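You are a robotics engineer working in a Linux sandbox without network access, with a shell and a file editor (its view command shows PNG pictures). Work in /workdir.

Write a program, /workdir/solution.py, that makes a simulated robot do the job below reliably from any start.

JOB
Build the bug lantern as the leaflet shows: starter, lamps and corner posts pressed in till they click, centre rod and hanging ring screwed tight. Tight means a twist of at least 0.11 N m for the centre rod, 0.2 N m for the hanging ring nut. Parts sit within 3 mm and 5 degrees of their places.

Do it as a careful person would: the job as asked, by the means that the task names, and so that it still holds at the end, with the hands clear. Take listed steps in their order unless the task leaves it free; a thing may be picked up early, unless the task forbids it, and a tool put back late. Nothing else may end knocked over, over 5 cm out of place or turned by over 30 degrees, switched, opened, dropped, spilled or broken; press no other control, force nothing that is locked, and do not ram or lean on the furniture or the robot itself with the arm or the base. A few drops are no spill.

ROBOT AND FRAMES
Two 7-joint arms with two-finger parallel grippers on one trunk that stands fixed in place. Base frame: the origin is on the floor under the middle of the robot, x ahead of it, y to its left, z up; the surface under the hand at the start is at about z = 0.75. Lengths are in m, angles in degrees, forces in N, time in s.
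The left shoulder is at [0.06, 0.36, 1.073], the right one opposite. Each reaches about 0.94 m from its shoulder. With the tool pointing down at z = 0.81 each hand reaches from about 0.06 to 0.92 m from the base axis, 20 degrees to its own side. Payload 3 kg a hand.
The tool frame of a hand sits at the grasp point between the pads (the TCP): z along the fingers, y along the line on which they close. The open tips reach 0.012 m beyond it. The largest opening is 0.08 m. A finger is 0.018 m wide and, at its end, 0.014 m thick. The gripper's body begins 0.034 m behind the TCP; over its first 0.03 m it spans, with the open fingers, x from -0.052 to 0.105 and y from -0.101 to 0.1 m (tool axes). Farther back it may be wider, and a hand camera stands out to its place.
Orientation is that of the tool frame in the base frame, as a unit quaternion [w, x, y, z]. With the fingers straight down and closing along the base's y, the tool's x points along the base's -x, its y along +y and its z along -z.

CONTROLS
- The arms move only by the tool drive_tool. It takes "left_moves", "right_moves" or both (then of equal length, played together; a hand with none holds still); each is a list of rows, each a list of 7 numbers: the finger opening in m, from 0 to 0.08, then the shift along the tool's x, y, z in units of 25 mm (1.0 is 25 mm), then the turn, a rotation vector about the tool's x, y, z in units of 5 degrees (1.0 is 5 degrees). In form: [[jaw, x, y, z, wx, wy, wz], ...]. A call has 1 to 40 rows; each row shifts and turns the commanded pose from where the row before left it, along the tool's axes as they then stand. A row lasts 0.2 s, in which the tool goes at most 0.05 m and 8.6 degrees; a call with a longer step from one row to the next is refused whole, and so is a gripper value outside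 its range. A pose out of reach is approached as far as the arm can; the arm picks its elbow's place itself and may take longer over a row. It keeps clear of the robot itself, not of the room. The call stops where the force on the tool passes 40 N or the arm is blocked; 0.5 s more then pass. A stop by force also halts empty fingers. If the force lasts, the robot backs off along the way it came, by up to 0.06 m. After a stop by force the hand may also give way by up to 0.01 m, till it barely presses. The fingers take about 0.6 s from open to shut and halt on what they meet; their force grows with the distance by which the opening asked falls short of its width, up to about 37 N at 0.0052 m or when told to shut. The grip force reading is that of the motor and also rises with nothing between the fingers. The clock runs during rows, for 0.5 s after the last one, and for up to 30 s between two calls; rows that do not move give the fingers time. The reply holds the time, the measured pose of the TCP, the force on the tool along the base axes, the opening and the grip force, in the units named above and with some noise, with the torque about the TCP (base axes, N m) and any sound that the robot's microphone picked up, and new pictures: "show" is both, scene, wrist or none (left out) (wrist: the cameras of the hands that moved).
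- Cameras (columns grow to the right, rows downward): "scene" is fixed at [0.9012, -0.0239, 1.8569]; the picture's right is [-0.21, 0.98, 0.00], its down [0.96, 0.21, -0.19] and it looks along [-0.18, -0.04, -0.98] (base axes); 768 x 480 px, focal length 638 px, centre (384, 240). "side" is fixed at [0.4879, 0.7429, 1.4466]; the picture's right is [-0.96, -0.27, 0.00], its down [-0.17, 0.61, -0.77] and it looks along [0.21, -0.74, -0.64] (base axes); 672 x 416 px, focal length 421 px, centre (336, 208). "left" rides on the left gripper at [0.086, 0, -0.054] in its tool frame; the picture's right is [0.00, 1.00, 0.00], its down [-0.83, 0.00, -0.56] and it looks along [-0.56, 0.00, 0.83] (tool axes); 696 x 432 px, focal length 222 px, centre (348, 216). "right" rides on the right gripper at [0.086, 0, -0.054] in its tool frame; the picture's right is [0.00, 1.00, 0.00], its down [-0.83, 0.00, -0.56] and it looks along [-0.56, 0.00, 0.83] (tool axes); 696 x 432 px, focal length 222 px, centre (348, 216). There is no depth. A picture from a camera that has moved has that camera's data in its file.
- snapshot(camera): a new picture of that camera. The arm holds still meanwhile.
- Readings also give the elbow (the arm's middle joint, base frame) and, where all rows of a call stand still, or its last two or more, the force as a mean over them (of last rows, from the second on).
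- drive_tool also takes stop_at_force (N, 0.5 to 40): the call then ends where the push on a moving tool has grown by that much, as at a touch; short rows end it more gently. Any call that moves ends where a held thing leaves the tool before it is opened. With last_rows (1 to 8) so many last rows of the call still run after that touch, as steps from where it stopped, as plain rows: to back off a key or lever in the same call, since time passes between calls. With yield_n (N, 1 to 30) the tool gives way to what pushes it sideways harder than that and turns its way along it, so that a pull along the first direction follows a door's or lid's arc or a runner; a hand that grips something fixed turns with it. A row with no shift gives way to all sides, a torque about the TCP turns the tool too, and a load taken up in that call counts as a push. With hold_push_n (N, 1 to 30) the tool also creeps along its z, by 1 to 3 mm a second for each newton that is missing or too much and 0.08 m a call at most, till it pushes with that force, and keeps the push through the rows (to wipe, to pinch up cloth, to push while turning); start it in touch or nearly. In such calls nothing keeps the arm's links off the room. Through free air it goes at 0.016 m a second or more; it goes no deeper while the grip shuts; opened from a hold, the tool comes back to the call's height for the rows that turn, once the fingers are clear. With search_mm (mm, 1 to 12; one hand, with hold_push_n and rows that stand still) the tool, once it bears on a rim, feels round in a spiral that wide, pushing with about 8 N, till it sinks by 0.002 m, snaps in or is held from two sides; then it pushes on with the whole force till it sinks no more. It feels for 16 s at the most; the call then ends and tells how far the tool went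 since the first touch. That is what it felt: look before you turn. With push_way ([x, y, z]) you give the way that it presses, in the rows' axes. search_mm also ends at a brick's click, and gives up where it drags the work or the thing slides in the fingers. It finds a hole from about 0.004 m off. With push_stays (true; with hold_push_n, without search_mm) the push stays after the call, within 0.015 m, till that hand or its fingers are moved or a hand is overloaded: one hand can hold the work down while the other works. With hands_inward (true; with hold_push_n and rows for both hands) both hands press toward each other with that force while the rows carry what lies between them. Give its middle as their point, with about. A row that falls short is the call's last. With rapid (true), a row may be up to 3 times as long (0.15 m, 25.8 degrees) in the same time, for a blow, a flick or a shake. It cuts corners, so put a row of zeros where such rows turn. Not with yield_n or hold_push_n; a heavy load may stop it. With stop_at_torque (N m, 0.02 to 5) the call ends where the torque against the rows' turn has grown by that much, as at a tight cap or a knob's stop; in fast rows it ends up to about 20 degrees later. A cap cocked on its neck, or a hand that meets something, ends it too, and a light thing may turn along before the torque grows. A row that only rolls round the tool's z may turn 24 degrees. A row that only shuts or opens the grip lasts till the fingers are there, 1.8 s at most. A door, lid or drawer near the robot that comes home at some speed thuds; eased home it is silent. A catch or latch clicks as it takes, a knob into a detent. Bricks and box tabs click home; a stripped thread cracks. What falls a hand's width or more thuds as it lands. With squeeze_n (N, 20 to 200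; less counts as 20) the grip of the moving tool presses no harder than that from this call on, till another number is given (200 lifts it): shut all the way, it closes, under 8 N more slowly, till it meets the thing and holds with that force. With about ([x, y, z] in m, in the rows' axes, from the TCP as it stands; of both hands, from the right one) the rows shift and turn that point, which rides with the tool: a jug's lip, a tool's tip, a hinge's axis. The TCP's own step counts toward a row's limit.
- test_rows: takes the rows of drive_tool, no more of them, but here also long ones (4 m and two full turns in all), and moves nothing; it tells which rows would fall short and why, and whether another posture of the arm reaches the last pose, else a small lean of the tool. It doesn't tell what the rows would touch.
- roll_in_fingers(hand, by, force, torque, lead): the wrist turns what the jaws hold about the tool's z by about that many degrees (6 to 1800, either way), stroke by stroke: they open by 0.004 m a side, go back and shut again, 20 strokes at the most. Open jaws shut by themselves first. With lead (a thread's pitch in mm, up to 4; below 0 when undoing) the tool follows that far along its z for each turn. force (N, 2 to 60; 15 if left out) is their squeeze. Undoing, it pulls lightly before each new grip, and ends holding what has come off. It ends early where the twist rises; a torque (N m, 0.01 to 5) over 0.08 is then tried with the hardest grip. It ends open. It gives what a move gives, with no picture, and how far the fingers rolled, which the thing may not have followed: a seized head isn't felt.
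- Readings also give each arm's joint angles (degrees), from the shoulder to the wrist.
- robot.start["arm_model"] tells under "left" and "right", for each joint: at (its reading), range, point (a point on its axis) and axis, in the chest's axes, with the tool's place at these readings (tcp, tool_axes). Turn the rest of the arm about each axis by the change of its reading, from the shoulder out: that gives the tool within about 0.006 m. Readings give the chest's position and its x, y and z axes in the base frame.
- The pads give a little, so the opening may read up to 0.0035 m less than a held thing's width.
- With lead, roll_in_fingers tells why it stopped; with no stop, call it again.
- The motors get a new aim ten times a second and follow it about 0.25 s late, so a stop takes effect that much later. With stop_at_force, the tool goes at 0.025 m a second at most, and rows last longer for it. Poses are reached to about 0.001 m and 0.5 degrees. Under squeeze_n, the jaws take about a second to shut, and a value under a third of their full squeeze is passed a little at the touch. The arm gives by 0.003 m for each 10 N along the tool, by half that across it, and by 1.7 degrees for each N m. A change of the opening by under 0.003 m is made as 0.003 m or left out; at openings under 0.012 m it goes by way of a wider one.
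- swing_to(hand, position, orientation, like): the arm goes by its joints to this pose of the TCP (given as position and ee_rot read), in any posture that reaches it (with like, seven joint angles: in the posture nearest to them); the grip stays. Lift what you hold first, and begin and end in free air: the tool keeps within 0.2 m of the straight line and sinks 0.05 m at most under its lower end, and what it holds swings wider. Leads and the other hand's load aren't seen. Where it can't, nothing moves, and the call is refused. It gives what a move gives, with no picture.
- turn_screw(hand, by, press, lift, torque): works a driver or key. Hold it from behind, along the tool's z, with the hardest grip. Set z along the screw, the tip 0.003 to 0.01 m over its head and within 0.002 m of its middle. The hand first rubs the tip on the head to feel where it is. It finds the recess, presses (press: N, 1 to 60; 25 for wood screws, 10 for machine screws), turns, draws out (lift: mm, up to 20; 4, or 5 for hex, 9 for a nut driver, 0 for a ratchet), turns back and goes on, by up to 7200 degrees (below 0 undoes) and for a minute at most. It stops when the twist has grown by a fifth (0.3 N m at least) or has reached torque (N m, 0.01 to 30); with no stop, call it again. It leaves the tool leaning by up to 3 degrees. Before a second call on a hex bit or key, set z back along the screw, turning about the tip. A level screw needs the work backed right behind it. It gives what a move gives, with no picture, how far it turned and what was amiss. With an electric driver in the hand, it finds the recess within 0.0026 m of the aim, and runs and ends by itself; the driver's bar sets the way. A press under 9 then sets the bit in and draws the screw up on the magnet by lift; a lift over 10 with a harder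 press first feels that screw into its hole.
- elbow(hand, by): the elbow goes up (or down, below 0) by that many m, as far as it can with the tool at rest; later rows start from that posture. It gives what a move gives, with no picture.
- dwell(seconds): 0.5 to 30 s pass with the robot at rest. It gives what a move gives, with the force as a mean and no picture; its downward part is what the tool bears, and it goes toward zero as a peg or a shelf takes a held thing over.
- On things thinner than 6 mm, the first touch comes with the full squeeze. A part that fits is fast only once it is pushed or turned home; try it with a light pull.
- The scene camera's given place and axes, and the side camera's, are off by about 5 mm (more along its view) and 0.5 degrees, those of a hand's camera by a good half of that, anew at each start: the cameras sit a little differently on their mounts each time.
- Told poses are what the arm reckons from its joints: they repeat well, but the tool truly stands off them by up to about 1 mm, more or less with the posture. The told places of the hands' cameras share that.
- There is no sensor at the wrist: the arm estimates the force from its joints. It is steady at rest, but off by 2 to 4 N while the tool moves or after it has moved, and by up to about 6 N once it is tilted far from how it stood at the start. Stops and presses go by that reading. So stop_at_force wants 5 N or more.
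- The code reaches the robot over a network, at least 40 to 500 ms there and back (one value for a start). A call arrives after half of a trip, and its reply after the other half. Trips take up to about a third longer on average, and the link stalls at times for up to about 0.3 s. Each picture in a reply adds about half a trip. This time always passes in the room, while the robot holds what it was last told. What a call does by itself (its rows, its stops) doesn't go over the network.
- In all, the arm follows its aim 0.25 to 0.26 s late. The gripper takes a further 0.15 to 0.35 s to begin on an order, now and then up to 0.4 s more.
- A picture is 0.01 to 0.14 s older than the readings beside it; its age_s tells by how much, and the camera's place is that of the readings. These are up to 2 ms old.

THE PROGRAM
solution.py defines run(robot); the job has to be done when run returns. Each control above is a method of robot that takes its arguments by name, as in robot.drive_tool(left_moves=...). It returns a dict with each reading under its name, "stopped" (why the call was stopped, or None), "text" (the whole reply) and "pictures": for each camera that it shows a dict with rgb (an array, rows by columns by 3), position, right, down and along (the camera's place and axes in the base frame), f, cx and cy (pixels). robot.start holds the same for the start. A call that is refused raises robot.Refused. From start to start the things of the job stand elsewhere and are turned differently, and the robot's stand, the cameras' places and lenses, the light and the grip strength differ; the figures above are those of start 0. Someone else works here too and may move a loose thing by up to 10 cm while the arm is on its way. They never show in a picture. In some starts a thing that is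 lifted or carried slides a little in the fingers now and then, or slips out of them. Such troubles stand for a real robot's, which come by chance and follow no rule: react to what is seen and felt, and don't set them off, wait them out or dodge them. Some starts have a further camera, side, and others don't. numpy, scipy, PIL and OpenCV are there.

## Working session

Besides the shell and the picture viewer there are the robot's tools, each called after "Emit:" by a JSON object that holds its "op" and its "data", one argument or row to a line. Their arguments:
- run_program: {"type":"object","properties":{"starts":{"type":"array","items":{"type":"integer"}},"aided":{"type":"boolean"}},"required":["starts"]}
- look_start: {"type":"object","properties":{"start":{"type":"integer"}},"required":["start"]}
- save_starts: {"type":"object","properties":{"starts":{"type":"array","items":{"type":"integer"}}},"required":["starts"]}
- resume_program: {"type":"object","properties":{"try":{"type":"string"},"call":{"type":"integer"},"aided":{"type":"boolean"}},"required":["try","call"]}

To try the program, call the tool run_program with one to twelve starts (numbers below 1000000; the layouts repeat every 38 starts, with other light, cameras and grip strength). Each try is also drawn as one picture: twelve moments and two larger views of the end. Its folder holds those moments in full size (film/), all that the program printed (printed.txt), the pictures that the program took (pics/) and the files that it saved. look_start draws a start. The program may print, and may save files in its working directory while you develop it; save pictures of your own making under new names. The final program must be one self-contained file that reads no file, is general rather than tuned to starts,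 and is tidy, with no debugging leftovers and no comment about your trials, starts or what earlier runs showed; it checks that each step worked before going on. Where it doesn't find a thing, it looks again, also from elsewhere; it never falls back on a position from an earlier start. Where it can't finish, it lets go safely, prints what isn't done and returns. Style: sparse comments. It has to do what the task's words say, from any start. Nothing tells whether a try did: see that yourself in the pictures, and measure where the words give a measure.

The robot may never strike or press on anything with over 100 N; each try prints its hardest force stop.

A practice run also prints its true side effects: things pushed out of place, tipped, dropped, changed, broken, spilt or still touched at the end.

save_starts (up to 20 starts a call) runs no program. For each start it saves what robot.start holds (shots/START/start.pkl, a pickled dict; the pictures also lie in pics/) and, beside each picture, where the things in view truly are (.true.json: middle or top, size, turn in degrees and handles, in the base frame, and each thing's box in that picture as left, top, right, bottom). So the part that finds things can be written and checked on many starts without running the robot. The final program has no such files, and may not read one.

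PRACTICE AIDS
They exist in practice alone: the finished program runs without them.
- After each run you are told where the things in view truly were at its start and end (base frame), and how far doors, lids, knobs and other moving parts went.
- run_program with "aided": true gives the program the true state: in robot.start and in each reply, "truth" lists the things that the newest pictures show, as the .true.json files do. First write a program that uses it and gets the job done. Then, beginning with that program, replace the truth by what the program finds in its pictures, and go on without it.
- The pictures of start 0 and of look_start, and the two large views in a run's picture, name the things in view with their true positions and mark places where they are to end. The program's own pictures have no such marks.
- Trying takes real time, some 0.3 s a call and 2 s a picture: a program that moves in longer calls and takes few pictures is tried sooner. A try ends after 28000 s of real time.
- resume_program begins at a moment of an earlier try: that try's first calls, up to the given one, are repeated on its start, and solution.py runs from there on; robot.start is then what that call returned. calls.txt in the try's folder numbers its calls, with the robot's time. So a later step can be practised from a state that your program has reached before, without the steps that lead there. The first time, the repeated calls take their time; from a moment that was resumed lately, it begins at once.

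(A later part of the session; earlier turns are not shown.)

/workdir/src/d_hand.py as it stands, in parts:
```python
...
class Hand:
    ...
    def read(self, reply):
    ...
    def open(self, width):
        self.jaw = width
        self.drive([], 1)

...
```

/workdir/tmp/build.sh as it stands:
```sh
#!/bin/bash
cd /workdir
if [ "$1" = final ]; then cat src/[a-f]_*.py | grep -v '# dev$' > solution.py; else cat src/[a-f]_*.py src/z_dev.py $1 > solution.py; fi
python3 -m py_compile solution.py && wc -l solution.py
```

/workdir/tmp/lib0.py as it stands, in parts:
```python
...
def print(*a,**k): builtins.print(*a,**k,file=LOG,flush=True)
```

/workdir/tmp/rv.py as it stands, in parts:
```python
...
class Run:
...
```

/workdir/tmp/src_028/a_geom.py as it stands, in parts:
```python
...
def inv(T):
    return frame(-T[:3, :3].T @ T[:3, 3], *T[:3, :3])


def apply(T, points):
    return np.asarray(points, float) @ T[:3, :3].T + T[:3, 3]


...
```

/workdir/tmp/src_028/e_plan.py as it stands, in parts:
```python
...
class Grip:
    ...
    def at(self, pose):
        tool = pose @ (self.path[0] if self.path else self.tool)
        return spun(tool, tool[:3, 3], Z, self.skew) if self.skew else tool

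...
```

Emit:
{"op": "run_program", "data": {
  "starts": [1025,1032,1018]
}}

```text
start 1025: the program ran to its end; ended at 1275 s after 653 calls; force stops 0; side effects: none; picture: runs/029_start1025/film.png
truly, at the start (base frame, m): bug lantern base middle [0.713, 0.05, 0.773], turned 79.0 degrees; guard panel middle [0.668, 0.458, 0.806], turned 0.0 degrees; guard panel middle [0.668, 0.408, 0.806], turned 0.0 degrees; guard panel middle [0.668, 0.358, 0.806], turned 0.0 degrees; guard panel middle [0.668, 0.308, 0.806], turned 0.0 degrees; wire grid middle [0.668, 0.254, 0.804], turned 0.0 degrees; wire grid middle [0.668, 0.204, 0.804], turned 0.0 degrees; lantern roof middle [0.685, -0.162, 0.772], turned 0.0 degrees; corner post middle [0.795, 0.21, 0.814], turned 0.0 degrees; corner post middle [0.795, 0.29, 0.814], turned 0.0 degrees; corner post middle [0.795, 0.37, 0.814], turned 0.0 degrees; corner post middle [0.795, 0.45, 0.814], turned 0.0 degrees; violet lamp middle [0.786, -0.38, 0.806], turned 99.0 degrees; violet lamp middle [0.897, -0.326, 0.758], turned -134.0 degrees; lamp starter middle [0.62, -0.355, 0.771], turned 0.0 degrees; centre rod middle [0.805, -0.275, 0.834], turned 0.0 degrees
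truly, at the end (base frame, m): bug lantern base middle [0.656, 0.05, 0.773], turned 89.0 degrees; guard panel middle [0.59, 0.051, 0.846], turned -91.0 degrees; guard panel middle [0.656, 0.115, 0.846], turned -1.0 degrees; guard panel middle [0.655, -0.016, 0.846], turned -1.0 degrees; guard panel middle [0.722, 0.048, 0.846], turned 89.0 degrees; wire grid middle [0.685, 0.049, 0.83], turned -90.0 degrees; wire grid middle [0.627, 0.05, 0.83], turned -91.0 degrees; lantern roof middle [0.655, 0.048, 0.912], turned -1.0 degrees; corner post middle [0.722, 0.115, 0.84], turned -1.0 degrees; corner post middle [0.721, -0.017, 0.84], turned -1.0 degrees; corner post middle [0.59, 0.116, 0.84], turned -1.0 degrees; corner post middle [0.589, -0.016, 0.84], turned -91.0 degrees; violet lamp middle [0.656, 0.084, 0.833], turned -89.0 degrees; violet lamp middle [0.656, 0.016, 0.833], turned -90.0 degrees; lamp starter middle [0.704, 0.049, 0.797], turned -112.0 degrees; centre rod middle [0.656, 0.049, 0.86], turned 60.0 degrees

start 1032: the program ran to its end; ended at 1199 s after 632 calls; force stops 0; side effects: none; picture: runs/029_start1032/film.png
truly, at the start (base frame, m): bug lantern base middle [0.688, 0.095, 0.773], turned -96.0 degrees; guard panel middle [0.668, 0.508, 0.806], turned 0.0 degrees; guard panel middle [0.668, 0.458, 0.806], turned 0.0 degrees; guard panel middle [0.668, 0.408, 0.806], turned 0.0 degrees; guard panel middle [0.668, 0.358, 0.806], turned 0.0 degrees; wire grid middle [0.668, 0.304, 0.804], turned 0.0 degrees; wire grid middle [0.668, 0.254, 0.804], turned 0.0 degrees; lantern roof middle [0.685, -0.112, 0.772], turned 0.0 degrees; corner post middle [0.795, 0.26, 0.814], turned 0.0 degrees; corner post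 middle [0.795, 0.34, 0.814], turned 0.0 degrees; corner post middle [0.795, 0.42, 0.814], turned 0.0 degrees; corner post middle [0.795, 0.5, 0.814], turned 0.0 degrees; violet lamp middle [0.878, -0.263, 0.802], turned -175.0 degrees; violet lamp middle [0.911, -0.175, 0.758], turned 80.0 degrees; lamp starter middle [0.62, -0.305, 0.771], turned 0.0 degrees; centre rod middle [0.805, -0.225, 0.834], turned 0.0 degrees
truly, at the end (base frame, m): bug lantern base middle [0.656, 0.1, 0.773], turned -92.0 degrees; guard panel middle [0.59, 0.101, 0.846], turned -92.0 degrees; guard panel middle [0.658, 0.167, 0.846], turned -2.0 degrees; guard panel middle [0.655, 0.035, 0.846], turned -2.0 degrees; guard panel middle [0.722, 0.098, 0.846], turned -92.0 degrees; wire grid middle [0.685, 0.099, 0.83], turned -92.0 degrees; wire grid middle [0.627, 0.102, 0.83], turned 88.0 degrees; lantern roof middle [0.657, 0.1, 0.912], turned -2.0 degrees; corner post middle [0.72, 0.032, 0.84], turned -2.0 degrees; corner post middle [0.592, 0.168, 0.84], turned -2.0 degrees; corner post middle [0.588, 0.036, 0.84], turned -2.0 degrees; corner post middle [0.724, 0.164, 0.84], turned -92.0 degrees; violet lamp middle [0.657, 0.134, 0.833], turned 88.0 degrees; violet lamp middle [0.655, 0.066, 0.833], turned 87.0 degrees; lamp starter middle [0.608, 0.102, 0.797], turned 56.0 degrees; centre rod middle [0.656, 0.1, 0.86], turned 58.0 degrees

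start 1018: the program ran to its end; ended at 1264 s after 654 calls; force stops 0; side effects: none; picture: runs/029_start1018/film.png
truly, at the start (base frame, m): bug lantern base middle [0.771, 0.097, 0.773], turned -91.0 degrees; guard panel middle [0.668, 0.508, 0.806], turned 0.0 degrees; guard panel middle [0.668, 0.458, 0.806], turned 0.0 degrees; guard panel middle [0.668, 0.408, 0.806], turned 0.0 degrees; guard panel middle [0.668, 0.358, 0.806], turned 0.0 degrees; wire grid middle [0.668, 0.304, 0.804], turned 0.0 degrees; wire grid middle [0.668, 0.254, 0.804], turned 0.0 degrees; lantern roof middle [0.677, -0.112, 0.772], turned 5.0 degrees; corner post middle [0.795, 0.26, 0.814], turned 0.0 degrees; corner post middle [0.795, 0.34, 0.814], turned 0.0 degrees; corner post middle [0.795, 0.42, 0.814], turned 0.0 degrees; corner post middle [0.795, 0.5, 0.814], turned 0.0 degrees; violet lamp middle [0.895, -0.343, 0.758], turned 31.0 degrees; violet lamp middle [0.89, -0.168, 0.758], turned 83.0 degrees; lamp starter middle [0.628, -0.31, 0.771], turned 5.0 degrees; centre rod middle [0.806, -0.215, 0.834], turned 5.0 degrees
truly, at the end (base frame, m): bug lantern base middle [0.653, 0.097, 0.773], turned -90.0 degrees; guard panel middle [0.587, 0.096, 0.846], turned -90.0 degrees; guard panel middle [0.652, 0.163, 0.846], turned 1.0 degrees; guard panel middle [0.654, 0.031, 0.846], turned 0.0 degrees; guard panel middle [0.719, 0.098, 0.846], turned -89.0 degrees; wire grid middle [0.679, 0.097, 0.83], turned 90.0 degrees; wire grid middle [0.624, 0.097, 0.83], turned 90.0 degrees; lantern roof middle [0.652, 0.098, 0.912], turned 1.0 degrees; corner post middle [0.718, 0.164, 0.84], turned 1.0 degrees; corner post middle [0.586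, 0.163, 0.84], turned 1.0 degrees; corner post middle [0.587, 0.031, 0.84], turned 0.0 degrees; corner post middle [0.719, 0.032, 0.84], turned -90.0 degrees; violet lamp middle [0.653, 0.131, 0.833], turned 90.0 degrees; violet lamp middle [0.653, 0.063, 0.833], turned 90.0 degrees; lamp starter middle [0.605, 0.097, 0.797], turned 53.0 degrees; centre rod middle [0.653, 0.097, 0.86], turned 61.0 degrees
```

```bash
cd /workdir; for d in runs/029_start*; do n=$(basename $d); echo "== $n clicks $(grep -c 'pressed 1' $d/log.txt) ring: $(grep TWIST $d/log.txt | tail -2 | awk '{print $5,$6}' | tr '\n' '|') $(tail -1 $d/log.txt | cut -c17-60)"; grep 'SETBACK\|GAVE\|JUMP' $d/log.txt | cut -c7-12,17-120 | sed 's/  */ /g'; grep "lowered\| felt" $d/log.txt | grep -v drive | awk '{printf "%s%s ", substr($4,1,1),$5}'; echo; done; grep -n "Kind('wire grid'" -A4 src/b_shapes.py
```

```text
== 029_start1018 clicks 7 ring: 2200.0 0.33|2220.0 0.29|  FINISHED []
 393 SETBACK: the jaws missed the lamp
 541 SETBACK: the lamp lies otherwise than it seemed to
l0.5 l1.7 l3.0 l2.1 l-0.7 l0.2 l0.8 l0.5 l0.7 l-0.6 l-0.8 l-0.4 l-0.1 l-0.3 l0.8 l0.8 
== 029_start1025 clicks 7 ring: 2180.0 0.24|2200.0 0.32|  FINISHED []
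 444 SETBACK: the jaws missed the lamp
 910 SETBACK: the roof had moved
 960 SETBACK: the hanging ring had moved
 1014 SETBACK: the hanging ring lies otherwise than it seemed to
l-1.0 l1.0 l2.9 l12.4 f1.7 l-0.5 l-0.3 l-0.7 l0.9 l0.5 l13.2 f0.6 l-1.0 l-0.4 l-1.0 l-0.2 l1.2 l0.1 
== 029_start1032 clicks 7 ring: 2260.0 0.39|2280.0 0.43|  FINISHED []
l-0.4 l1.6 l13.3 f2.5 l2.4 l-0.1 l0.3 l-0.1 l1.2 l1.0 l1.2 l1.5 l-0.0 l0.1 l0.7 l1.2 l-1.0 
207:    Kind('wire grid', GRID, either_end_up(HALVES, 100), resting(GRID, UP, ON_EDGE),
208-         [Spot(x, z, 3, HALVES, abs(x) / 40 + (z - 96) / 6)
209-          for x in (0, 8, -8, 16, -16, 24, -24, 34, -34, 42, -42) for z in (96, 101)] + [Spot(0, 106, 3, HALVES, 30)],
210-         [T @ shift(0, 29, FLOOR) for T in HALVES], 12, lean=55),
211-    Kind('corner post', POST, either_end_up(QUARTERS, 120), resting(POST, UP, FLAT),
```

```bash
cd /workdir && ls runs | sed 's/_start.*//' | sort | uniq -c | tr '\n' ' '; echo; ls runs/029_start1018 runs/029_start1018/film | head -30; cat tmp/truth.py | head -30; cd tmp; cat > t143.py <<'EOF'
exec(open('rv.py').read())
for d in sorted(glob.glob('/workdir/runs/0*_start*')):
    if not os.path.exists(d+'/views.pkl'): continue
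    n=os.path.basename(d)
    if n[:3] in('015','025','028','029','026'): continue
    try: R=Run(n)
    except Exception as e: continue
    out=set()
    for r in R.rec[::-1]:
        tr_=r.get('truth') or []
        b=[t for t in tr_ if t['name']=='bug lantern base']; g=[t for t in tr_ if t['name']=='wire grid' and abs(t['centre'][2]-0.83)<0.0015]
        if b and len(g)==2:
            B=at(*1000*np.array(b[0]['centre']),b[0]['yaw'])
            print(n,[(apply(inv(B),1000*np.array(t['centre']))[:2].round(1).tolist(),t['tilt']) for t in g]); break
EOF
OMP_NUM_THREADS=1 timeout 500 python3 t143.py | head -60
```

```text
      1 004       1 005       1 006       2 007       6 009      12 010      12 011      12 012      12 013      12 014      12 015       6 016       1 017       1 018      12 019       2 020       1 021       1 022       1 023      12 024      12 025       4 026       6 027      12 028       3 029 
runs/029_start1018:
calls.txt
film
film.png
log.txt
pics
printed.txt
solution.py
views.pkl

runs/029_start1018/film:
00_0s.png
01_69s.png
02_101s.png
03_163s.png
04_209s.png
05_292s.png
06_367s.png
07_540s.png
08_667s.png
09_916s.png
10_1111s.png
11_1264s.png
import json,glob,pickle
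def truth(s):
    T={};seen=[]
    for f in sorted(glob.glob(f'/workdir/shots/{s}/pics/*.true.json')):
        for t in json.load(open(f))['things']:
            k=(t['name'],tuple(t['centre']))
            if k not in seen:
                seen.append(k);T.setdefault(t['name'],[]).append(t)
    return T
if __name__=='__main__':
  for s in range(40):
    T=truth(s)
    f=lambda t:'%.3f,%.3f,%.3f/%d/%d'%(*t['centre'],t['yaw'],t['tilt'])
    g=lambda t:'%.3f,%.3f/%d'%(*t['centre'][:2],t['yaw'])
    print(s,'B',g(T['bug lantern base'][0]),'G',g(min(T['wire grid'],key=lambda t:t['centre'][1])),'R',g(T['lantern roof'][0]),'S',f(T['lamp starter'][0]),'rod',g(T['centre rod'][0]),'L',*[f(t) for t in T['violet lamp']])
013_start10 [([-0.5, 29.0], 0), ([-0.5, -29.0], 0)]
013_start11 [([0.1, 26.0], 3), ([-1.0, -29.1], 0)]
013_start12 [([-1.0, 29.0], 0), ([0.0, -30.0], 0)]
013_start4 [([0.0, 29.0], 0), ([-0.0, -29.0], 0)]
013_start5 [([-0.5, 29.0], 0), ([-0.5, -30.0], 0)]
013_start6 [([0.0, 29.0], 0), ([-1.0, -31.0], 2)]
013_start8 [([-0.3, 32.1], 3), ([-0.5, -28.0], 0)]
013_start9 [([-0.5, 30.0], 0), ([-0.5, -28.0], 0)]
020_start4 [([-0.0, 29.0], 0), ([0.0, -29.0], 0)]
020_start8 [([-1.0, -30.0], 0), ([0.0, 29.0], 0)]
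021_start8 [([-1.0, -30.0], 0), ([0.0, 29.0], 0)]
022_start8 [([-1.0, -30.0], 0), ([0.0, 29.0], 0)]
023_start8 [([-0.9, -27.0], 3), ([0.0, 29.0], 0)]
027_start17 [([0.0, -29.0], 0), ([1.0, 29.0], 0)]
027_start18 [([-0.0, -28.0], 0), ([-0.0, 29.0], 0)]
027_start20 [([0.0, -29.0], 0), ([-0.9, 26.0], 3)]
027_start22 [([1.0, 29.0], 0), ([0.0, -29.0], 0)]
027_start25 [([0.0, -32.0], 3), ([0.0, 31.0], 3)]
027_start31 [([0.7, 27.3], 2), ([-0.5, -31.4], 3)]
```

```bash
cd /workdir/tmp; cat > t144.py <<'EOF'
exec(open('rv.py').read())
dev=[]
for n in ['013_start11','013_start6','013_start8','023_start8','027_start20','027_start25','027_start31']:
    R=Run(n); log=[l for l in open(f'/workdir/runs/{n}/log.txt') if 'DONE' in l]
    print(n,' '.join(l.split()[1]+l.split()[-1][:2] for l in log))
    last=None
    for r in R.rec:
        tr_=r.get('truth') or []
        b=[t for t in tr_ if t['name']=='bug lantern base']; g=[t for t in tr_ if t['name']=='wire grid' and abs(t['centre'][2]-0.83)<0.0015]
        if b and g:
            B=at(*1000*np.array(b[0]['centre']),b[0]['yaw'])
            s=sorted((round(apply(inv(B),1000*np.array(t['centre']))[1]/29),t['tilt']) for t in g)
            for t in g:
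                if t['tilt']>=3: dev.append((n,tuple(t['centre']),tuple(b[0]['centre']),round(abs(abs(apply(inv(B),1000*np.array(t['centre']))[1])-29),1)))
            if s!=last: print('    t=%.0f'%r['t'],s)
            last=s
v=[d[3] for d in set(dev)]; print(sorted(v),np.mean(v))
EOF
OMP_NUM_THREADS=1 timeout 500 python3 t144.py | head -70
```

```text
013_start11 239gr 268gr 298po 361po 392po
    t=239 [(1, 0)]
    t=268 [(-1, 0), (1, 3)]
013_start6 227gr 254gr 281po 310po 357po 396po
    t=227 [(1, 0)]
    t=254 [(-1, 0), (1, 0)]
    t=357 [(-1, 2), (1, 0)]
013_start8 225gr 252gr 280po 306po 340po 370po
    t=225 [(1, 3)]
    t=252 [(-1, 0), (1, 3)]
023_start8 274pa 311pa 343pa
    t=212 [(-1, 0), (1, 0)]
    t=274 [(-1, 3), (1, 0)]
027_start20 206gr 368gr
    t=206 [(1, 3)]
    t=368 [(-1, 0), (1, 3)]
027_start25 266gr 343gr
    t=266 [(1, 3)]
    t=343 [(-1, 3), (1, 3)]
027_start31 262gr 434gr
    t=262 [(-1, 0)]
    t=434 [(-1, 3), (1, 2)]
[np.float64(2.0), np.float64(2.0), np.float64(2.4), np.float64(3.0), np.float64(3.0), np.float64(3.0), np.float64(3.0), np.float64(3.1)] 2.6875
```

```bash
cd /workdir && tmp/build.sh final && cp -r src tmp/src_030 && cp solution.py tmp/final_030.py && python3 tmp/lint.py | grep -v "undefined top"; sed -n 1,22p solution.py; grep -n "note(\|log_\|dev\b\|truth\|pickle\|open('\|open(f\|print(\|TODO\|debug\|time\.\|os\." solution.py; echo ---; grep -n "#" solution.py | sed 's/.*#/#/' | cut -c1-130
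```

```text
2306 solution.py
unused top ['run']
attrs stored never read set()
120 2306
"""Builds the bug lantern in the leaflet's order.

The kit is modelled as convex solids, whose poses are fitted to the pictures of the hands' cameras. Each part is taken,
measured in the fingers, lined up over its seat and made fast. A step that fails raises Setback and is planned anew.
Lengths are in mm, angles in degrees, and poses are 4 x 4 matrices.
"""
import contextlib
import functools
import itertools
from dataclasses import dataclass, replace

import cv2
import numpy as np
from scipy.optimize import least_squares
from scipy.spatial import ConvexHull, cKDTree
from scipy.spatial.transform import Rotation

X, Y, Z = np.eye(3)
TABLE = 750.0
RNG = np.random.default_rng(1)


2305:        print(f'Stopped: {setback}. Not fitted: {", ".join(undone)}.')
---
# ---------------------------------------------------------------- geometry
# ---------------------------------------------------------------- the hand and the kit
# that leave it looking the same
# in which it may be found on the table
# in the base's frame
# how far it goes in
# of the hand that fits it, at most
# the tilt from which it drops back on its foot
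# N m
# how far it may be tilted from a rest
# the share of its edges that a clear picture shows
# how far it may be turned on the table
# further rests after a fall
# further spots after a fall
# ---------------------------------------------------------------- vision
# Brightness, redness and blueness of each material against the table's wood (logarithms), with their spreads.
# ---------------------------------------------------------------- arms and hands
# ---------------------------------------------------------------- planning
# it may lie any way, also on other things
# its ends may have been swapped
# the credit below which it is taken to be gone
# in the part's frame
# the jaws come at the part turned by this, and square it up as they shut
# how much wider than the part they stand
# eight poses that the tool goes through first
# x, y and angle by which the fingertips only slide the part along
# ---------------------------------------------------------------- the job
# How far a part may have slid in the fingers, along and round the tool's axes: hardly, a little, a lot.
# ------------------------------------------------------------ seeing
# the plates may lean in their slots
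# on its thread it may face any way
# the pads keep a plate in their plane
# it hides the lantern from its own hand's camera
# ------------------------------------------------------------ moving
# ------------------------------------------------------------ taking
# ------------------------------------------------------------ fitting
# higher up, feeling about would only twist a panel
```

Emit:
{"op": "run_program", "data": {
  "starts": [1036,1037,1038,1039,1040,1041,1042,1043,1044,1045,1046,1047]
}}

```text
start 1036: the program ran to its end; ended at 1291 s after 642 calls; force stops 0; side effects: none; picture: runs/030_start1036/film.png
truly, at the start (base frame, m): bug lantern base middle [0.706, 0.001, 0.773], turned -85.0 degrees; guard panel middle [0.668, 0.408, 0.806], turned 0.0 degrees; guard panel middle [0.668, 0.358, 0.806], turned 0.0 degrees; guard panel middle [0.668, 0.308, 0.806], turned 0.0 degrees; guard panel middle [0.668, 0.258, 0.806], turned 0.0 degrees; wire grid middle [0.668, 0.204, 0.804], turned 0.0 degrees; wire grid middle [0.668, 0.154, 0.804], turned 0.0 degrees; lantern roof middle [0.681, -0.21, 0.772], turned -2.0 degrees; corner post middle [0.795, 0.16, 0.814], turned 0.0 degrees; corner post middle [0.795, 0.24, 0.814], turned 0.0 degrees; corner post middle [0.795, 0.32, 0.814], turned 0.0 degrees; corner post middle [0.795, 0.4, 0.814], turned 0.0 degrees; violet lamp middle [0.861, -0.261, 0.758], turned 105.0 degrees; violet lamp middle [0.9, -0.383, 0.758], turned 122.0 degrees; lamp starter middle [0.609, -0.401, 0.771], turned -2.0 degrees; centre rod middle [0.797, -0.327, 0.834], turned -2.0 degrees
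truly, at the end (base frame, m): bug lantern base middle [0.653, -0.002, 0.773], turned -94.0 degrees; guard panel middle [0.587, 0.003, 0.846], turned -94.0 degrees; guard panel middle [0.658, 0.065, 0.846], turned -4.0 degrees; guard panel middle [0.649, -0.068, 0.846], turned -4.0 degrees; guard panel middle [0.72, -0.006, 0.846], turned 86.0 degrees; wire grid middle [0.682, -0.004, 0.83], turned 86.0 degrees; wire grid middle [0.625, 0.0, 0.83], turned -94.0 degrees; lantern roof middle [0.654, -0.002, 0.912], turned -4.0 degrees; corner post middle [0.715, -0.072, 0.84], turned -4.0 degrees; corner post middle [0.592, 0.069, 0.84], turned -4.0 degrees; corner post middle [0.583, -0.063, 0.84], turned -4.0 degrees; corner post middle [0.724, 0.06, 0.84], turned -94.0 degrees; violet lamp middle [0.651, -0.036, 0.833], turned -94.0 degrees; violet lamp middle [0.656, 0.032, 0.833], turned -94.0 degrees; lamp starter middle [0.605, 0.001, 0.797], turned 69.0 degrees; centre rod middle [0.653, -0.002, 0.86], turned 57.0 degrees

start 1037: the program ran to its end; ended at 1106 s after 617 calls; force stops 0; side effects: none; picture: runs/030_start1037/film.png
truly, at the start (base frame, m): bug lantern base middle [0.717, 0.05, 0.773], turned -92.0 degrees; guard panel middle [0.668, 0.458, 0.806], turned 0.0 degrees; guard panel middle [0.668, 0.408, 0.806], turned 0.0 degrees; guard panel middle [0.668, 0.358, 0.806], turned 0.0 degrees; guard panel middle [0.668, 0.308, 0.806], turned 0.0 degrees; wire grid middle [0.668, 0.254, 0.804], turned 0.0 degrees; wire grid middle [0.668, 0.204, 0.804], turned 0.0 degrees; lantern roof middle [0.685, -0.162, 0.772], turned 0.0 degrees; corner post middle [0.795, 0.21, 0.814], turned 0.0 degrees; corner post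 middle [0.795, 0.29, 0.814], turned 0.0 degrees; corner post middle [0.795, 0.37, 0.814], turned 0.0 degrees; corner post middle [0.795, 0.45, 0.814], turned 0.0 degrees; violet lamp middle [0.74, -0.34, 0.806], turned 0.0 degrees; violet lamp middle [0.901, -0.213, 0.758], turned 71.0 degrees; lamp starter middle [0.62, -0.355, 0.771], turned 0.0 degrees; centre rod middle [0.805, -0.275, 0.834], turned 0.0 degrees
truly, at the end (base frame, m): bug lantern base middle [0.658, 0.052, 0.773], turned -92.0 degrees; guard panel middle [0.724, 0.05, 0.846], turned -92.0 degrees; guard panel middle [0.592, 0.054, 0.846], turned -92.0 degrees; guard panel middle [0.659, 0.118, 0.846], turned -2.0 degrees; guard panel middle [0.655, -0.015, 0.846], turned -2.0 degrees; wire grid middle [0.687, 0.051, 0.83], turned 88.0 degrees; wire grid middle [0.629, 0.053, 0.83], turned 88.0 degrees; lantern roof middle [0.658, 0.052, 0.912], turned -1.0 degrees; corner post middle [0.726, 0.116, 0.84], turned -2.0 degrees; corner post middle [0.722, -0.016, 0.84], turned -2.0 degrees; corner post middle [0.594, 0.12, 0.84], turned -2.0 degrees; corner post middle [0.59, -0.012, 0.84], turned -2.0 degrees; violet lamp middle [0.659, 0.086, 0.833], turned -92.0 degrees; violet lamp middle [0.657, 0.018, 0.833], turned 88.0 degrees; lamp starter middle [0.61, 0.054, 0.797], turned 47.0 degrees; centre rod middle [0.658, 0.052, 0.86], turned 59.0 degrees

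start 1038: the program ran to its end; ended at 1211 s after 590 calls; force stops 0; side effects: none; picture: runs/030_start1038/film.png
truly, at the start (base frame, m): bug lantern base middle [0.721, 0.101, 0.773], turned -91.0 degrees; guard panel middle [0.668, 0.508, 0.806], turned 0.0 degrees; guard panel middle [0.668, 0.458, 0.806], turned 0.0 degrees; guard panel middle [0.668, 0.408, 0.806], turned 0.0 degrees; guard panel middle [0.668, 0.358, 0.806], turned 0.0 degrees; wire grid middle [0.668, 0.304, 0.804], turned 0.0 degrees; wire grid middle [0.668, 0.254, 0.804], turned 0.0 degrees; lantern roof middle [0.685, -0.112, 0.772], turned 0.0 degrees; corner post middle [0.795, 0.26, 0.814], turned 0.0 degrees; corner post middle [0.795, 0.34, 0.814], turned 0.0 degrees; corner post middle [0.795, 0.42, 0.814], turned 0.0 degrees; corner post middle [0.795, 0.5, 0.814], turned 0.0 degrees; violet lamp middle [0.901, -0.156, 0.758], turned 156.0 degrees; violet lamp middle [0.886, -0.294, 0.758], turned -111.0 degrees; lamp starter middle [0.62, -0.305, 0.771], turned 0.0 degrees; centre rod middle [0.805, -0.225, 0.834], turned 0.0 degrees
truly, at the end (base frame, m): bug lantern base middle [0.659, 0.094, 0.773], turned -94.0 degrees; guard panel middle [0.593, 0.099, 0.846], turned -94.0 degrees; guard panel middle [0.664, 0.16, 0.846], turned -4.0 degrees; guard panel middle [0.655, 0.029, 0.846], turned -4.0 degrees; guard panel middle [0.724, 0.09, 0.846], turned 86.0 degrees; wire grid middle [0.69, 0.093, 0.83], turned -94.0 degrees; wire grid middle [0.63, 0.096, 0.83], turned -94.0 degrees; lantern roof middle [0.658, 0.093, 0.912], turned -4.0 degrees; corner post middle [0.597, 0.165, 0.84], turned -4.0 degrees; corner post middle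 [0.72, 0.024, 0.84], turned -4.0 degrees; corner post middle [0.588, 0.033, 0.84], turned -94.0 degrees; corner post middle [0.729, 0.156, 0.84], turned -4.0 degrees; violet lamp middle [0.661, 0.128, 0.833], turned -94.0 degrees; violet lamp middle [0.656, 0.06, 0.833], turned 86.0 degrees; lamp starter middle [0.611, 0.098, 0.797], turned 47.0 degrees; centre rod middle [0.659, 0.094, 0.86], turned 56.0 degrees

start 1039: the program ran to its end; ended at 1495 s after 727 calls; force stops 0; side effects: none; picture: runs/030_start1039/film.png
truly, at the start (base frame, m): bug lantern base middle [0.756, -0.012, 0.773], turned -93.0 degrees; guard panel middle [0.718, 0.408, 0.806], turned 0.0 degrees; guard panel middle [0.718, 0.358, 0.806], turned 0.0 degrees; guard panel middle [0.718, 0.308, 0.806], turned 0.0 degrees; guard panel middle [0.718, 0.258, 0.806], turned 0.0 degrees; wire grid middle [0.718, 0.204, 0.804], turned 0.0 degrees; wire grid middle [0.718, 0.154, 0.804], turned 0.0 degrees; lantern roof middle [0.731, -0.216, 0.772], turned 1.0 degrees; corner post middle [0.845, 0.16, 0.814], turned 0.0 degrees; corner post middle [0.845, 0.24, 0.814], turned 0.0 degrees; corner post middle [0.845, 0.32, 0.814], turned 0.0 degrees; corner post middle [0.845, 0.4, 0.814], turned 0.0 degrees; violet lamp middle [0.9, -0.455, 0.758], turned -105.0 degrees; violet lamp middle [0.913, -0.297, 0.758], turned -103.0 degrees; lamp starter middle [0.669, -0.41, 0.771], turned 1.0 degrees; centre rod middle [0.853, -0.327, 0.834], turned 1.0 degrees
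truly, at the end (base frame, m): bug lantern base middle [0.707, 0.001, 0.773], turned -92.0 degrees; guard panel middle [0.641, 0.003, 0.846], turned -92.0 degrees; guard panel middle [0.71, 0.067, 0.846], turned -2.0 degrees; guard panel middle [0.704, -0.065, 0.846], turned -2.0 degrees; guard panel middle [0.773, -0.002, 0.846], turned 88.0 degrees; wire grid middle [0.678, 0.003, 0.83], turned -92.0 degrees; wire grid middle [0.736, 0.0, 0.83], turned -92.0 degrees; lantern roof middle [0.708, 0.001, 0.912], turned -2.0 degrees; corner post middle [0.77, -0.067, 0.84], turned -2.0 degrees; corner post middle [0.638, -0.062, 0.84], turned -2.0 degrees; corner post middle [0.644, 0.07, 0.84], turned -2.0 degrees; corner post middle [0.776, 0.065, 0.84], turned -92.0 degrees; violet lamp middle [0.708, 0.035, 0.833], turned -92.0 degrees; violet lamp middle [0.706, -0.033, 0.833], turned -92.0 degrees; lamp starter middle [0.659, 0.003, 0.797], turned 111.0 degrees; centre rod middle [0.707, 0.001, 0.86], turned 58.0 degrees

start 1040: the program ran to its end; ended at 1306 s after 487 calls; force stops 0; side effects: none; picture: runs/030_start1040/film.png
truly, at the start (base frame, m): bug lantern base middle [0.71, 0.099, 0.773], turned -172.0 degrees; guard panel middle [0.668, 0.508, 0.806], turned 0.0 degrees; guard panel middle [0.668, 0.458, 0.806], turned 0.0 degrees; guard panel middle [0.668, 0.408, 0.806], turned 0.0 degrees; guard panel middle [0.668, 0.358, 0.806], turned 0.0 degrees; wire grid middle [0.668, 0.304, 0.804], turned 0.0 degrees; wire grid middle [0.668, 0.254, 0.804], turned 0.0 degrees; lantern roof middle [0.685, -0.112, 0.772], turned 0.0 degrees; corner post middle [0.795, 0.26, 0.814], turned 0.0 degrees; corner post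 middle [0.795, 0.34, 0.814], turned 0.0 degrees; corner post middle [0.795, 0.42, 0.814], turned 0.0 degrees; corner post middle [0.795, 0.5, 0.814], turned 0.0 degrees; violet lamp middle [0.904, -0.235, 0.758], turned -103.0 degrees; violet lamp middle [0.866, -0.345, 0.758], turned -144.0 degrees; lamp starter middle [0.62, -0.305, 0.771], turned 0.0 degrees; centre rod middle [0.805, -0.225, 0.834], turned 0.0 degrees
truly, at the end (base frame, m): bug lantern base middle [0.655, 0.098, 0.773], turned 178.0 degrees; guard panel middle [0.668, 0.508, 0.806], turned 0.0 degrees; guard panel middle [0.668, 0.458, 0.806], turned 0.0 degrees; guard panel middle [0.668, 0.408, 0.806], turned 0.0 degrees; guard panel middle [0.668, 0.358, 0.806], turned 0.0 degrees; wire grid middle [0.656, 0.13, 0.83], turned -2.0 degrees; wire grid middle [0.654, 0.067, 0.83], turned -2.0 degrees; lantern roof middle [0.685, -0.112, 0.772], turned 0.0 degrees; corner post middle [0.795, 0.26, 0.814], turned 0.0 degrees; corner post middle [0.795, 0.34, 0.814], turned 0.0 degrees; corner post middle [0.795, 0.42, 0.814], turned 0.0 degrees; corner post middle [0.795, 0.5, 0.814], turned 0.0 degrees; violet lamp middle [0.621, 0.1, 0.833], turned 178.0 degrees; violet lamp middle [0.689, 0.097, 0.833], turned -2.0 degrees; lamp starter middle [0.657, 0.146, 0.797], turned 36.0 degrees; centre rod middle [0.655, 0.098, 0.86], turned 58.0 degrees
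Stopped: there is no way to take the wire grid. Not fitted: wire grid, corner post, corner post, corner post, corner post, guard panel, guard panel, guard panel, guard panel, roof, hanging ring.

start 1041: the program ran to its end; ended at 1169 s after 622 calls; force stops 0; side effects: none; picture: runs/030_start1041/film.png
truly, at the start (base frame, m): bug lantern base middle [0.711, 0.098, 0.773], turned -89.0 degrees; guard panel middle [0.668, 0.508, 0.806], turned 0.0 degrees; guard panel middle [0.668, 0.458, 0.806], turned 0.0 degrees; guard panel middle [0.668, 0.408, 0.806], turned 0.0 degrees; guard panel middle [0.668, 0.358, 0.806], turned 0.0 degrees; wire grid middle [0.668, 0.304, 0.804], turned 0.0 degrees; wire grid middle [0.668, 0.254, 0.804], turned 0.0 degrees; lantern roof middle [0.677, -0.101, 0.772], turned 0.0 degrees; corner post middle [0.795, 0.26, 0.814], turned 0.0 degrees; corner post middle [0.795, 0.34, 0.814], turned 0.0 degrees; corner post middle [0.795, 0.42, 0.814], turned 0.0 degrees; corner post middle [0.795, 0.5, 0.814], turned 0.0 degrees; violet lamp middle [0.906, -0.283, 0.758], turned -116.0 degrees; violet lamp middle [0.747, -0.365, 0.758], turned -179.0 degrees; lamp starter middle [0.613, -0.294, 0.771], turned 0.0 degrees; centre rod middle [0.797, -0.214, 0.834], turned 0.0 degrees
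truly, at the end (base frame, m): bug lantern base middle [0.65, 0.104, 0.773], turned -92.0 degrees; guard panel middle [0.584, 0.106, 0.846], turned -91.0 degrees; guard panel middle [0.651, 0.169, 0.846], turned -2.0 degrees; guard panel middle [0.647, 0.038, 0.846], turned -2.0 degrees; guard panel middle [0.716, 0.102, 0.846], turned 89.0 degrees; wire grid middle [0.682, 0.102, 0.83], turned -92.0 degrees; wire grid middle [0.621, 0.104, 0.83], turned -92.0 degrees; lantern roof middle [0.649, 0.104, 0.912], turned -1.0 degrees; corner post middle [0.718, 0.168, 0.84], turned -2.0 degrees; corner post middle [0.714, 0.036, 0.84], turned -2.0 degrees; corner post middle [0.586, 0.171, 0.84], turned -2.0 degrees; corner post middle [0.582, 0.039, 0.84], turned -92.0 degrees; violet lamp middle [0.649, 0.07, 0.833], turned -92.0 degrees; violet lamp middle [0.651, 0.138, 0.833], turned -92.0 degrees; lamp starter middle [0.602, 0.105, 0.797], turned 54.0 degrees; centre rod middle [0.65, 0.104, 0.86], turned 58.0 degrees

start 1042: the program ran to its end; ended at 1267 s after 630 calls; force stops 0; side effects: none; picture: runs/030_start1042/film.png
truly, at the start (base frame, m): bug lantern base middle [0.732, 0.097, 0.773], turned -89.0 degrees; guard panel middle [0.668, 0.508, 0.806], turned 0.0 degrees; guard panel middle [0.668, 0.458, 0.806], turned 0.0 degrees; guard panel middle [0.668, 0.408, 0.806], turned 0.0 degrees; guard panel middle [0.668, 0.358, 0.806], turned 0.0 degrees; wire grid middle [0.668, 0.304, 0.804], turned 0.0 degrees; wire grid middle [0.668, 0.254, 0.804], turned 0.0 degrees; lantern roof middle [0.685, -0.112, 0.772], turned 0.0 degrees; corner post middle [0.795, 0.26, 0.814], turned 0.0 degrees; corner post middle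 [0.795, 0.34, 0.814], turned 0.0 degrees; corner post middle [0.795, 0.42, 0.814], turned 0.0 degrees; corner post middle [0.795, 0.5, 0.814], turned 0.0 degrees; violet lamp middle [0.74, -0.29, 0.806], turned 0.0 degrees; violet lamp middle [0.9, -0.207, 0.758], turned -115.0 degrees; lamp starter middle [0.62, -0.305, 0.771], turned 0.0 degrees; centre rod middle [0.805, -0.225, 0.834], turned 0.0 degrees
truly, at the end (base frame, m): bug lantern base middle [0.658, 0.096, 0.773], turned -93.0 degrees; guard panel middle [0.592, 0.1, 0.846], turned -93.0 degrees; guard panel middle [0.662, 0.162, 0.846], turned -3.0 degrees; guard panel middle [0.655, 0.03, 0.846], turned -3.0 degrees; guard panel middle [0.725, 0.092, 0.846], turned 87.0 degrees; wire grid middle [0.687, 0.094, 0.83], turned -93.0 degrees; wire grid middle [0.632, 0.097, 0.83], turned -93.0 degrees; lantern roof middle [0.659, 0.097, 0.912], turned -3.0 degrees; corner post middle [0.596, 0.166, 0.84], turned -3.0 degrees; corner post middle [0.72, 0.026, 0.84], turned -3.0 degrees; corner post middle [0.589, 0.034, 0.84], turned -94.0 degrees; corner post middle [0.728, 0.158, 0.84], turned -3.0 degrees; violet lamp middle [0.66, 0.13, 0.833], turned -93.0 degrees; violet lamp middle [0.656, 0.062, 0.833], turned -94.0 degrees; lamp starter middle [0.61, 0.099, 0.797], turned 91.0 degrees; centre rod middle [0.658, 0.096, 0.86], turned 57.0 degrees

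start 1043: the program ran to its end; ended at 1089 s after 612 calls; force stops 1, the hardest at 40 N; side effects: none; picture: runs/030_start1043/film.png
truly, at the start (base frame, m): bug lantern base middle [0.763, 0.093, 0.773], turned -94.0 degrees; guard panel middle [0.668, 0.508, 0.806], turned 0.0 degrees; guard panel middle [0.668, 0.458, 0.806], turned 0.0 degrees; guard panel middle [0.668, 0.408, 0.806], turned 0.0 degrees; guard panel middle [0.668, 0.358, 0.806], turned 0.0 degrees; wire grid middle [0.668, 0.304, 0.804], turned 0.0 degrees; wire grid middle [0.668, 0.254, 0.804], turned 0.0 degrees; lantern roof middle [0.685, -0.112, 0.772], turned 0.0 degrees; corner post middle [0.795, 0.26, 0.814], turned 0.0 degrees; corner post middle [0.795, 0.34, 0.814], turned 0.0 degrees; corner post middle [0.795, 0.42, 0.814], turned 0.0 degrees; corner post middle [0.795, 0.5, 0.814], turned 0.0 degrees; violet lamp middle [0.909, -0.237, 0.758], turned 108.0 degrees; violet lamp middle [0.87, -0.384, 0.758], turned 162.0 degrees; lamp starter middle [0.62, -0.305, 0.771], turned 0.0 degrees; centre rod middle [0.805, -0.225, 0.834], turned 0.0 degrees
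truly, at the end (base frame, m): bug lantern base middle [0.654, 0.1, 0.773], turned -93.0 degrees; guard panel middle [0.589, 0.102, 0.846], turned -93.0 degrees; guard panel middle [0.656, 0.165, 0.846], turned -3.0 degrees; guard panel middle [0.65, 0.033, 0.846], turned -3.0 degrees; guard panel middle [0.721, 0.096, 0.846], turned 88.0 degrees; wire grid middle [0.683, 0.098, 0.83], turned 87.0 degrees; wire grid middle [0.625, 0.101, 0.83], turned 87.0 degrees; lantern roof middle [0.655, 0.099, 0.912], turned -3.0 degrees; corner post middle [0.723, 0.163, 0.84], turned -3.0 degrees; corner post middle [0.717, 0.031, 0.84], turned -3.0 degrees; corner post middle [0.591, 0.169, 0.84], turned -3.0 degrees; corner post middle [0.585, 0.037, 0.84], turned -93.0 degrees; violet lamp middle [0.653, 0.066, 0.833], turned 88.0 degrees; violet lamp middle [0.656, 0.134, 0.833], turned 87.0 degrees; lamp starter middle [0.606, 0.102, 0.797], turned 46.0 degrees; centre rod middle [0.654, 0.1, 0.86], turned 57.0 degrees

start 1044: the program ran to its end; ended at 1232 s after 706 calls; force stops 0; side effects: none; picture: runs/030_start1044/film.png
truly, at the start (base frame, m): bug lantern base middle [0.736, 0.055, 0.773], turned -95.0 degrees; guard panel middle [0.668, 0.458, 0.806], turned 0.0 degrees; guard panel middle [0.668, 0.408, 0.806], turned 0.0 degrees; guard panel middle [0.668, 0.358, 0.806], turned 0.0 degrees; guard panel middle [0.668, 0.308, 0.806], turned 0.0 degrees; wire grid middle [0.668, 0.254, 0.804], turned 0.0 degrees; wire grid middle [0.668, 0.204, 0.804], turned 0.0 degrees; lantern roof middle [0.677, -0.158, 0.772], turned 2.0 degrees; corner post middle [0.795, 0.21, 0.814], turned 0.0 degrees; corner post middle [0.795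, 0.29, 0.814], turned 0.0 degrees; corner post middle [0.795, 0.37, 0.814], turned 0.0 degrees; corner post middle [0.795, 0.45, 0.814], turned 0.0 degrees; violet lamp middle [0.902, -0.355, 0.758], turned -166.0 degrees; violet lamp middle [0.904, -0.227, 0.758], turned -86.0 degrees; lamp starter middle [0.618, -0.353, 0.771], turned 2.0 degrees; centre rod middle [0.8, -0.267, 0.834], turned 2.0 degrees
truly, at the end (base frame, m): bug lantern base middle [0.654, 0.051, 0.773], turned -91.0 degrees; guard panel middle [0.719, 0.049, 0.846], turned -91.0 degrees; guard panel middle [0.656, 0.117, 0.846], turned -1.0 degrees; guard panel middle [0.652, -0.016, 0.846], turned -1.0 degrees; guard panel middle [0.588, 0.053, 0.846], turned -91.0 degrees; wire grid middle [0.683, 0.05, 0.83], turned 89.0 degrees; wire grid middle [0.625, 0.052, 0.83], turned 89.0 degrees; lantern roof middle [0.653, 0.05, 0.912], turned -1.0 degrees; corner post middle [0.721, 0.116, 0.84], turned -1.0 degrees; corner post middle [0.589, 0.119, 0.84], turned -1.0 degrees; corner post middle [0.586, -0.013, 0.84], turned -1.0 degrees; corner post middle [0.718, -0.016, 0.84], turned -92.0 degrees; violet lamp middle [0.654, 0.085, 0.833], turned 88.0 degrees; violet lamp middle [0.653, 0.017, 0.833], turned -92.0 degrees; centre rod middle [0.654, 0.051, 0.86], turned 59.0 degrees; hanging ring nut middle [0.654, 0.051, 0.954], turned -122.0 degrees

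start 1045: the program ran to its end; ended at 1018 s after 598 calls; force stops 0; side effects: none; picture: runs/030_start1045/film.png
truly, at the start (base frame, m): bug lantern base middle [0.728, -0.011, 0.773], turned -90.0 degrees; guard panel middle [0.668, 0.408, 0.806], turned 0.0 degrees; guard panel middle [0.668, 0.358, 0.806], turned 0.0 degrees; guard panel middle [0.668, 0.308, 0.806], turned 0.0 degrees; guard panel middle [0.668, 0.258, 0.806], turned 0.0 degrees; wire grid middle [0.668, 0.204, 0.804], turned 0.0 degrees; wire grid middle [0.668, 0.154, 0.804], turned 0.0 degrees; lantern roof middle [0.673, -0.221, 0.772], turned 1.0 degrees; corner post middle [0.795, 0.16, 0.814], turned 0.0 degrees; corner post middle [0.795, 0.24, 0.814], turned 0.0 degrees; corner post middle [0.795, 0.32, 0.814], turned 0.0 degrees; corner post middle [0.795, 0.4, 0.814], turned 0.0 degrees; violet lamp middle [0.732, -0.398, 0.806], turned 1.0 degrees; violet lamp middle [0.882, -0.251, 0.758], turned 72.0 degrees; lamp starter middle [0.613, -0.416, 0.771], turned 1.0 degrees; centre rod middle [0.796, -0.331, 0.834], turned 1.0 degrees
truly, at the end (base frame, m): bug lantern base middle [0.652, -0.006, 0.773], turned -91.0 degrees; guard panel middle [0.586, -0.005, 0.846], turned -91.0 degrees; guard panel middle [0.653, 0.06, 0.846], turned -1.0 degrees; guard panel middle [0.651, -0.073, 0.846], turned -1.0 degrees; guard panel middle [0.718, -0.006, 0.846], turned 89.0 degrees; wire grid middle [0.681, -0.006, 0.83], turned 89.0 degrees; wire grid middle [0.623, -0.005, 0.83], turned -91.0 degrees; lantern roof middle [0.653, -0.005, 0.912], turned 89.0 degrees; corner post middle [0.587, 0.061, 0.84], turned -1.0 degrees; corner post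 middle [0.717, -0.073, 0.84], turned -1.0 degrees; corner post middle [0.585, -0.071, 0.84], turned -92.0 degrees; corner post middle [0.719, 0.059, 0.84], turned -1.0 degrees; violet lamp middle [0.652, 0.028, 0.833], turned 88.0 degrees; violet lamp middle [0.651, -0.04, 0.833], turned 89.0 degrees; lamp starter middle [0.604, -0.005, 0.797], turned 90.0 degrees; centre rod middle [0.652, -0.006, 0.86], turned 59.0 degrees

start 1046: the program ran to its end; ended at 1142 s after 643 calls; force stops 0; side effects: none; picture: runs/030_start1046/film.png
truly, at the start (base frame, m): bug lantern base middle [0.74, 0.107, 0.773], turned -94.0 degrees; guard panel middle [0.68, 0.508, 0.806], turned 2.0 degrees; guard panel middle [0.682, 0.458, 0.806], turned 2.0 degrees; guard panel middle [0.684, 0.408, 0.806], turned 2.0 degrees; guard panel middle [0.685, 0.358, 0.806], turned 2.0 degrees; wire grid middle [0.687, 0.304, 0.804], turned 2.0 degrees; wire grid middle [0.689, 0.254, 0.804], turned 2.0 degrees; lantern roof middle [0.673, -0.125, 0.772], turned 3.0 degrees; corner post middle [0.815, 0.264, 0.814], turned 2.0 degrees; corner post middle [0.813, 0.344, 0.814], turned 2.0 degrees; corner post middle [0.81, 0.424, 0.814], turned 2.0 degrees; corner post middle [0.808, 0.504, 0.814], turned 2.0 degrees; violet lamp middle [0.904, -0.325, 0.758], turned 42.0 degrees; violet lamp middle [0.903, -0.153, 0.758], turned -150.0 degrees; lamp starter middle [0.617, -0.321, 0.771], turned 3.0 degrees; centre rod middle [0.798, -0.232, 0.834], turned 3.0 degrees
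truly, at the end (base frame, m): bug lantern base middle [0.658, 0.093, 0.773], turned -91.0 degrees; guard panel middle [0.592, 0.094, 0.846], turned -91.0 degrees; guard panel middle [0.659, 0.16, 0.846], turned -1.0 degrees; guard panel middle [0.657, 0.026, 0.846], turned -1.0 degrees; guard panel middle [0.724, 0.092, 0.846], turned 89.0 degrees; wire grid middle [0.687, 0.093, 0.83], turned 89.0 degrees; wire grid middle [0.629, 0.093, 0.83], turned -91.0 degrees; lantern roof middle [0.658, 0.094, 0.912], turned -1.0 degrees; corner post middle [0.725, 0.158, 0.84], turned -1.0 degrees; corner post middle [0.593, 0.16, 0.84], turned -2.0 degrees; corner post middle [0.591, 0.028, 0.84], turned -1.0 degrees; corner post middle [0.723, 0.026, 0.84], turned -92.0 degrees; violet lamp middle [0.657, 0.059, 0.833], turned -91.0 degrees; violet lamp middle [0.658, 0.127, 0.833], turned -90.0 degrees; lamp starter middle [0.61, 0.094, 0.797], turned 58.0 degrees; centre rod middle [0.658, 0.093, 0.86], turned 59.0 degrees

start 1047: the program ran to its end; ended at 1212 s after 644 calls; force stops 0; side effects: none; picture: runs/030_start1047/film.png
truly, at the start (base frame, m): bug lantern base middle [0.754, 0.047, 0.773], turned 97.0 degrees; guard panel middle [0.684, 0.457, 0.806], turned -1.0 degrees; guard panel middle [0.683, 0.407, 0.806], turned -1.0 degrees; guard panel middle [0.682, 0.357, 0.806], turned -1.0 degrees; guard panel middle [0.681, 0.307, 0.806], turned -1.0 degrees; wire grid middle [0.68, 0.253, 0.804], turned -1.0 degrees; wire grid middle [0.679, 0.203, 0.804], turned -1.0 degrees; lantern roof middle [0.685, -0.162, 0.772], turned 0.0 degrees; corner post middle [0.806, 0.207, 0.814], turned -1.0 degrees; corner post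 middle [0.808, 0.287, 0.814], turned -1.0 degrees; corner post middle [0.81, 0.367, 0.814], turned -1.0 degrees; corner post middle [0.811, 0.447, 0.814], turned -1.0 degrees; violet lamp middle [0.908, -0.396, 0.758], turned -106.0 degrees; violet lamp middle [0.874, -0.182, 0.758], turned 92.0 degrees; lamp starter middle [0.62, -0.355, 0.771], turned 0.0 degrees; centre rod middle [0.805, -0.275, 0.834], turned 0.0 degrees
truly, at the end (base frame, m): bug lantern base middle [0.663, 0.048, 0.773], turned 90.0 degrees; guard panel middle [0.597, 0.048, 0.846], turned -91.0 degrees; guard panel middle [0.663, 0.113, 0.846], turned -1.0 degrees; guard panel middle [0.662, -0.018, 0.846], turned 0.0 degrees; guard panel middle [0.728, 0.046, 0.846], turned 90.0 degrees; wire grid middle [0.692, 0.047, 0.83], turned 90.0 degrees; wire grid middle [0.634, 0.048, 0.83], turned -90.0 degrees; lantern roof middle [0.663, 0.046, 0.912], turned -1.0 degrees; corner post middle [0.729, 0.113, 0.84], turned -1.0 degrees; corner post middle [0.597, 0.114, 0.84], turned -1.0 degrees; corner post middle [0.597, -0.018, 0.84], turned -1.0 degrees; corner post middle [0.729, -0.019, 0.84], turned -91.0 degrees; violet lamp middle [0.663, 0.082, 0.833], turned 89.0 degrees; violet lamp middle [0.663, 0.014, 0.833], turned -90.0 degrees; lamp starter middle [0.711, 0.047, 0.797], turned -100.0 degrees; centre rod middle [0.663, 0.048, 0.86], turned 60.0 degrees
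```

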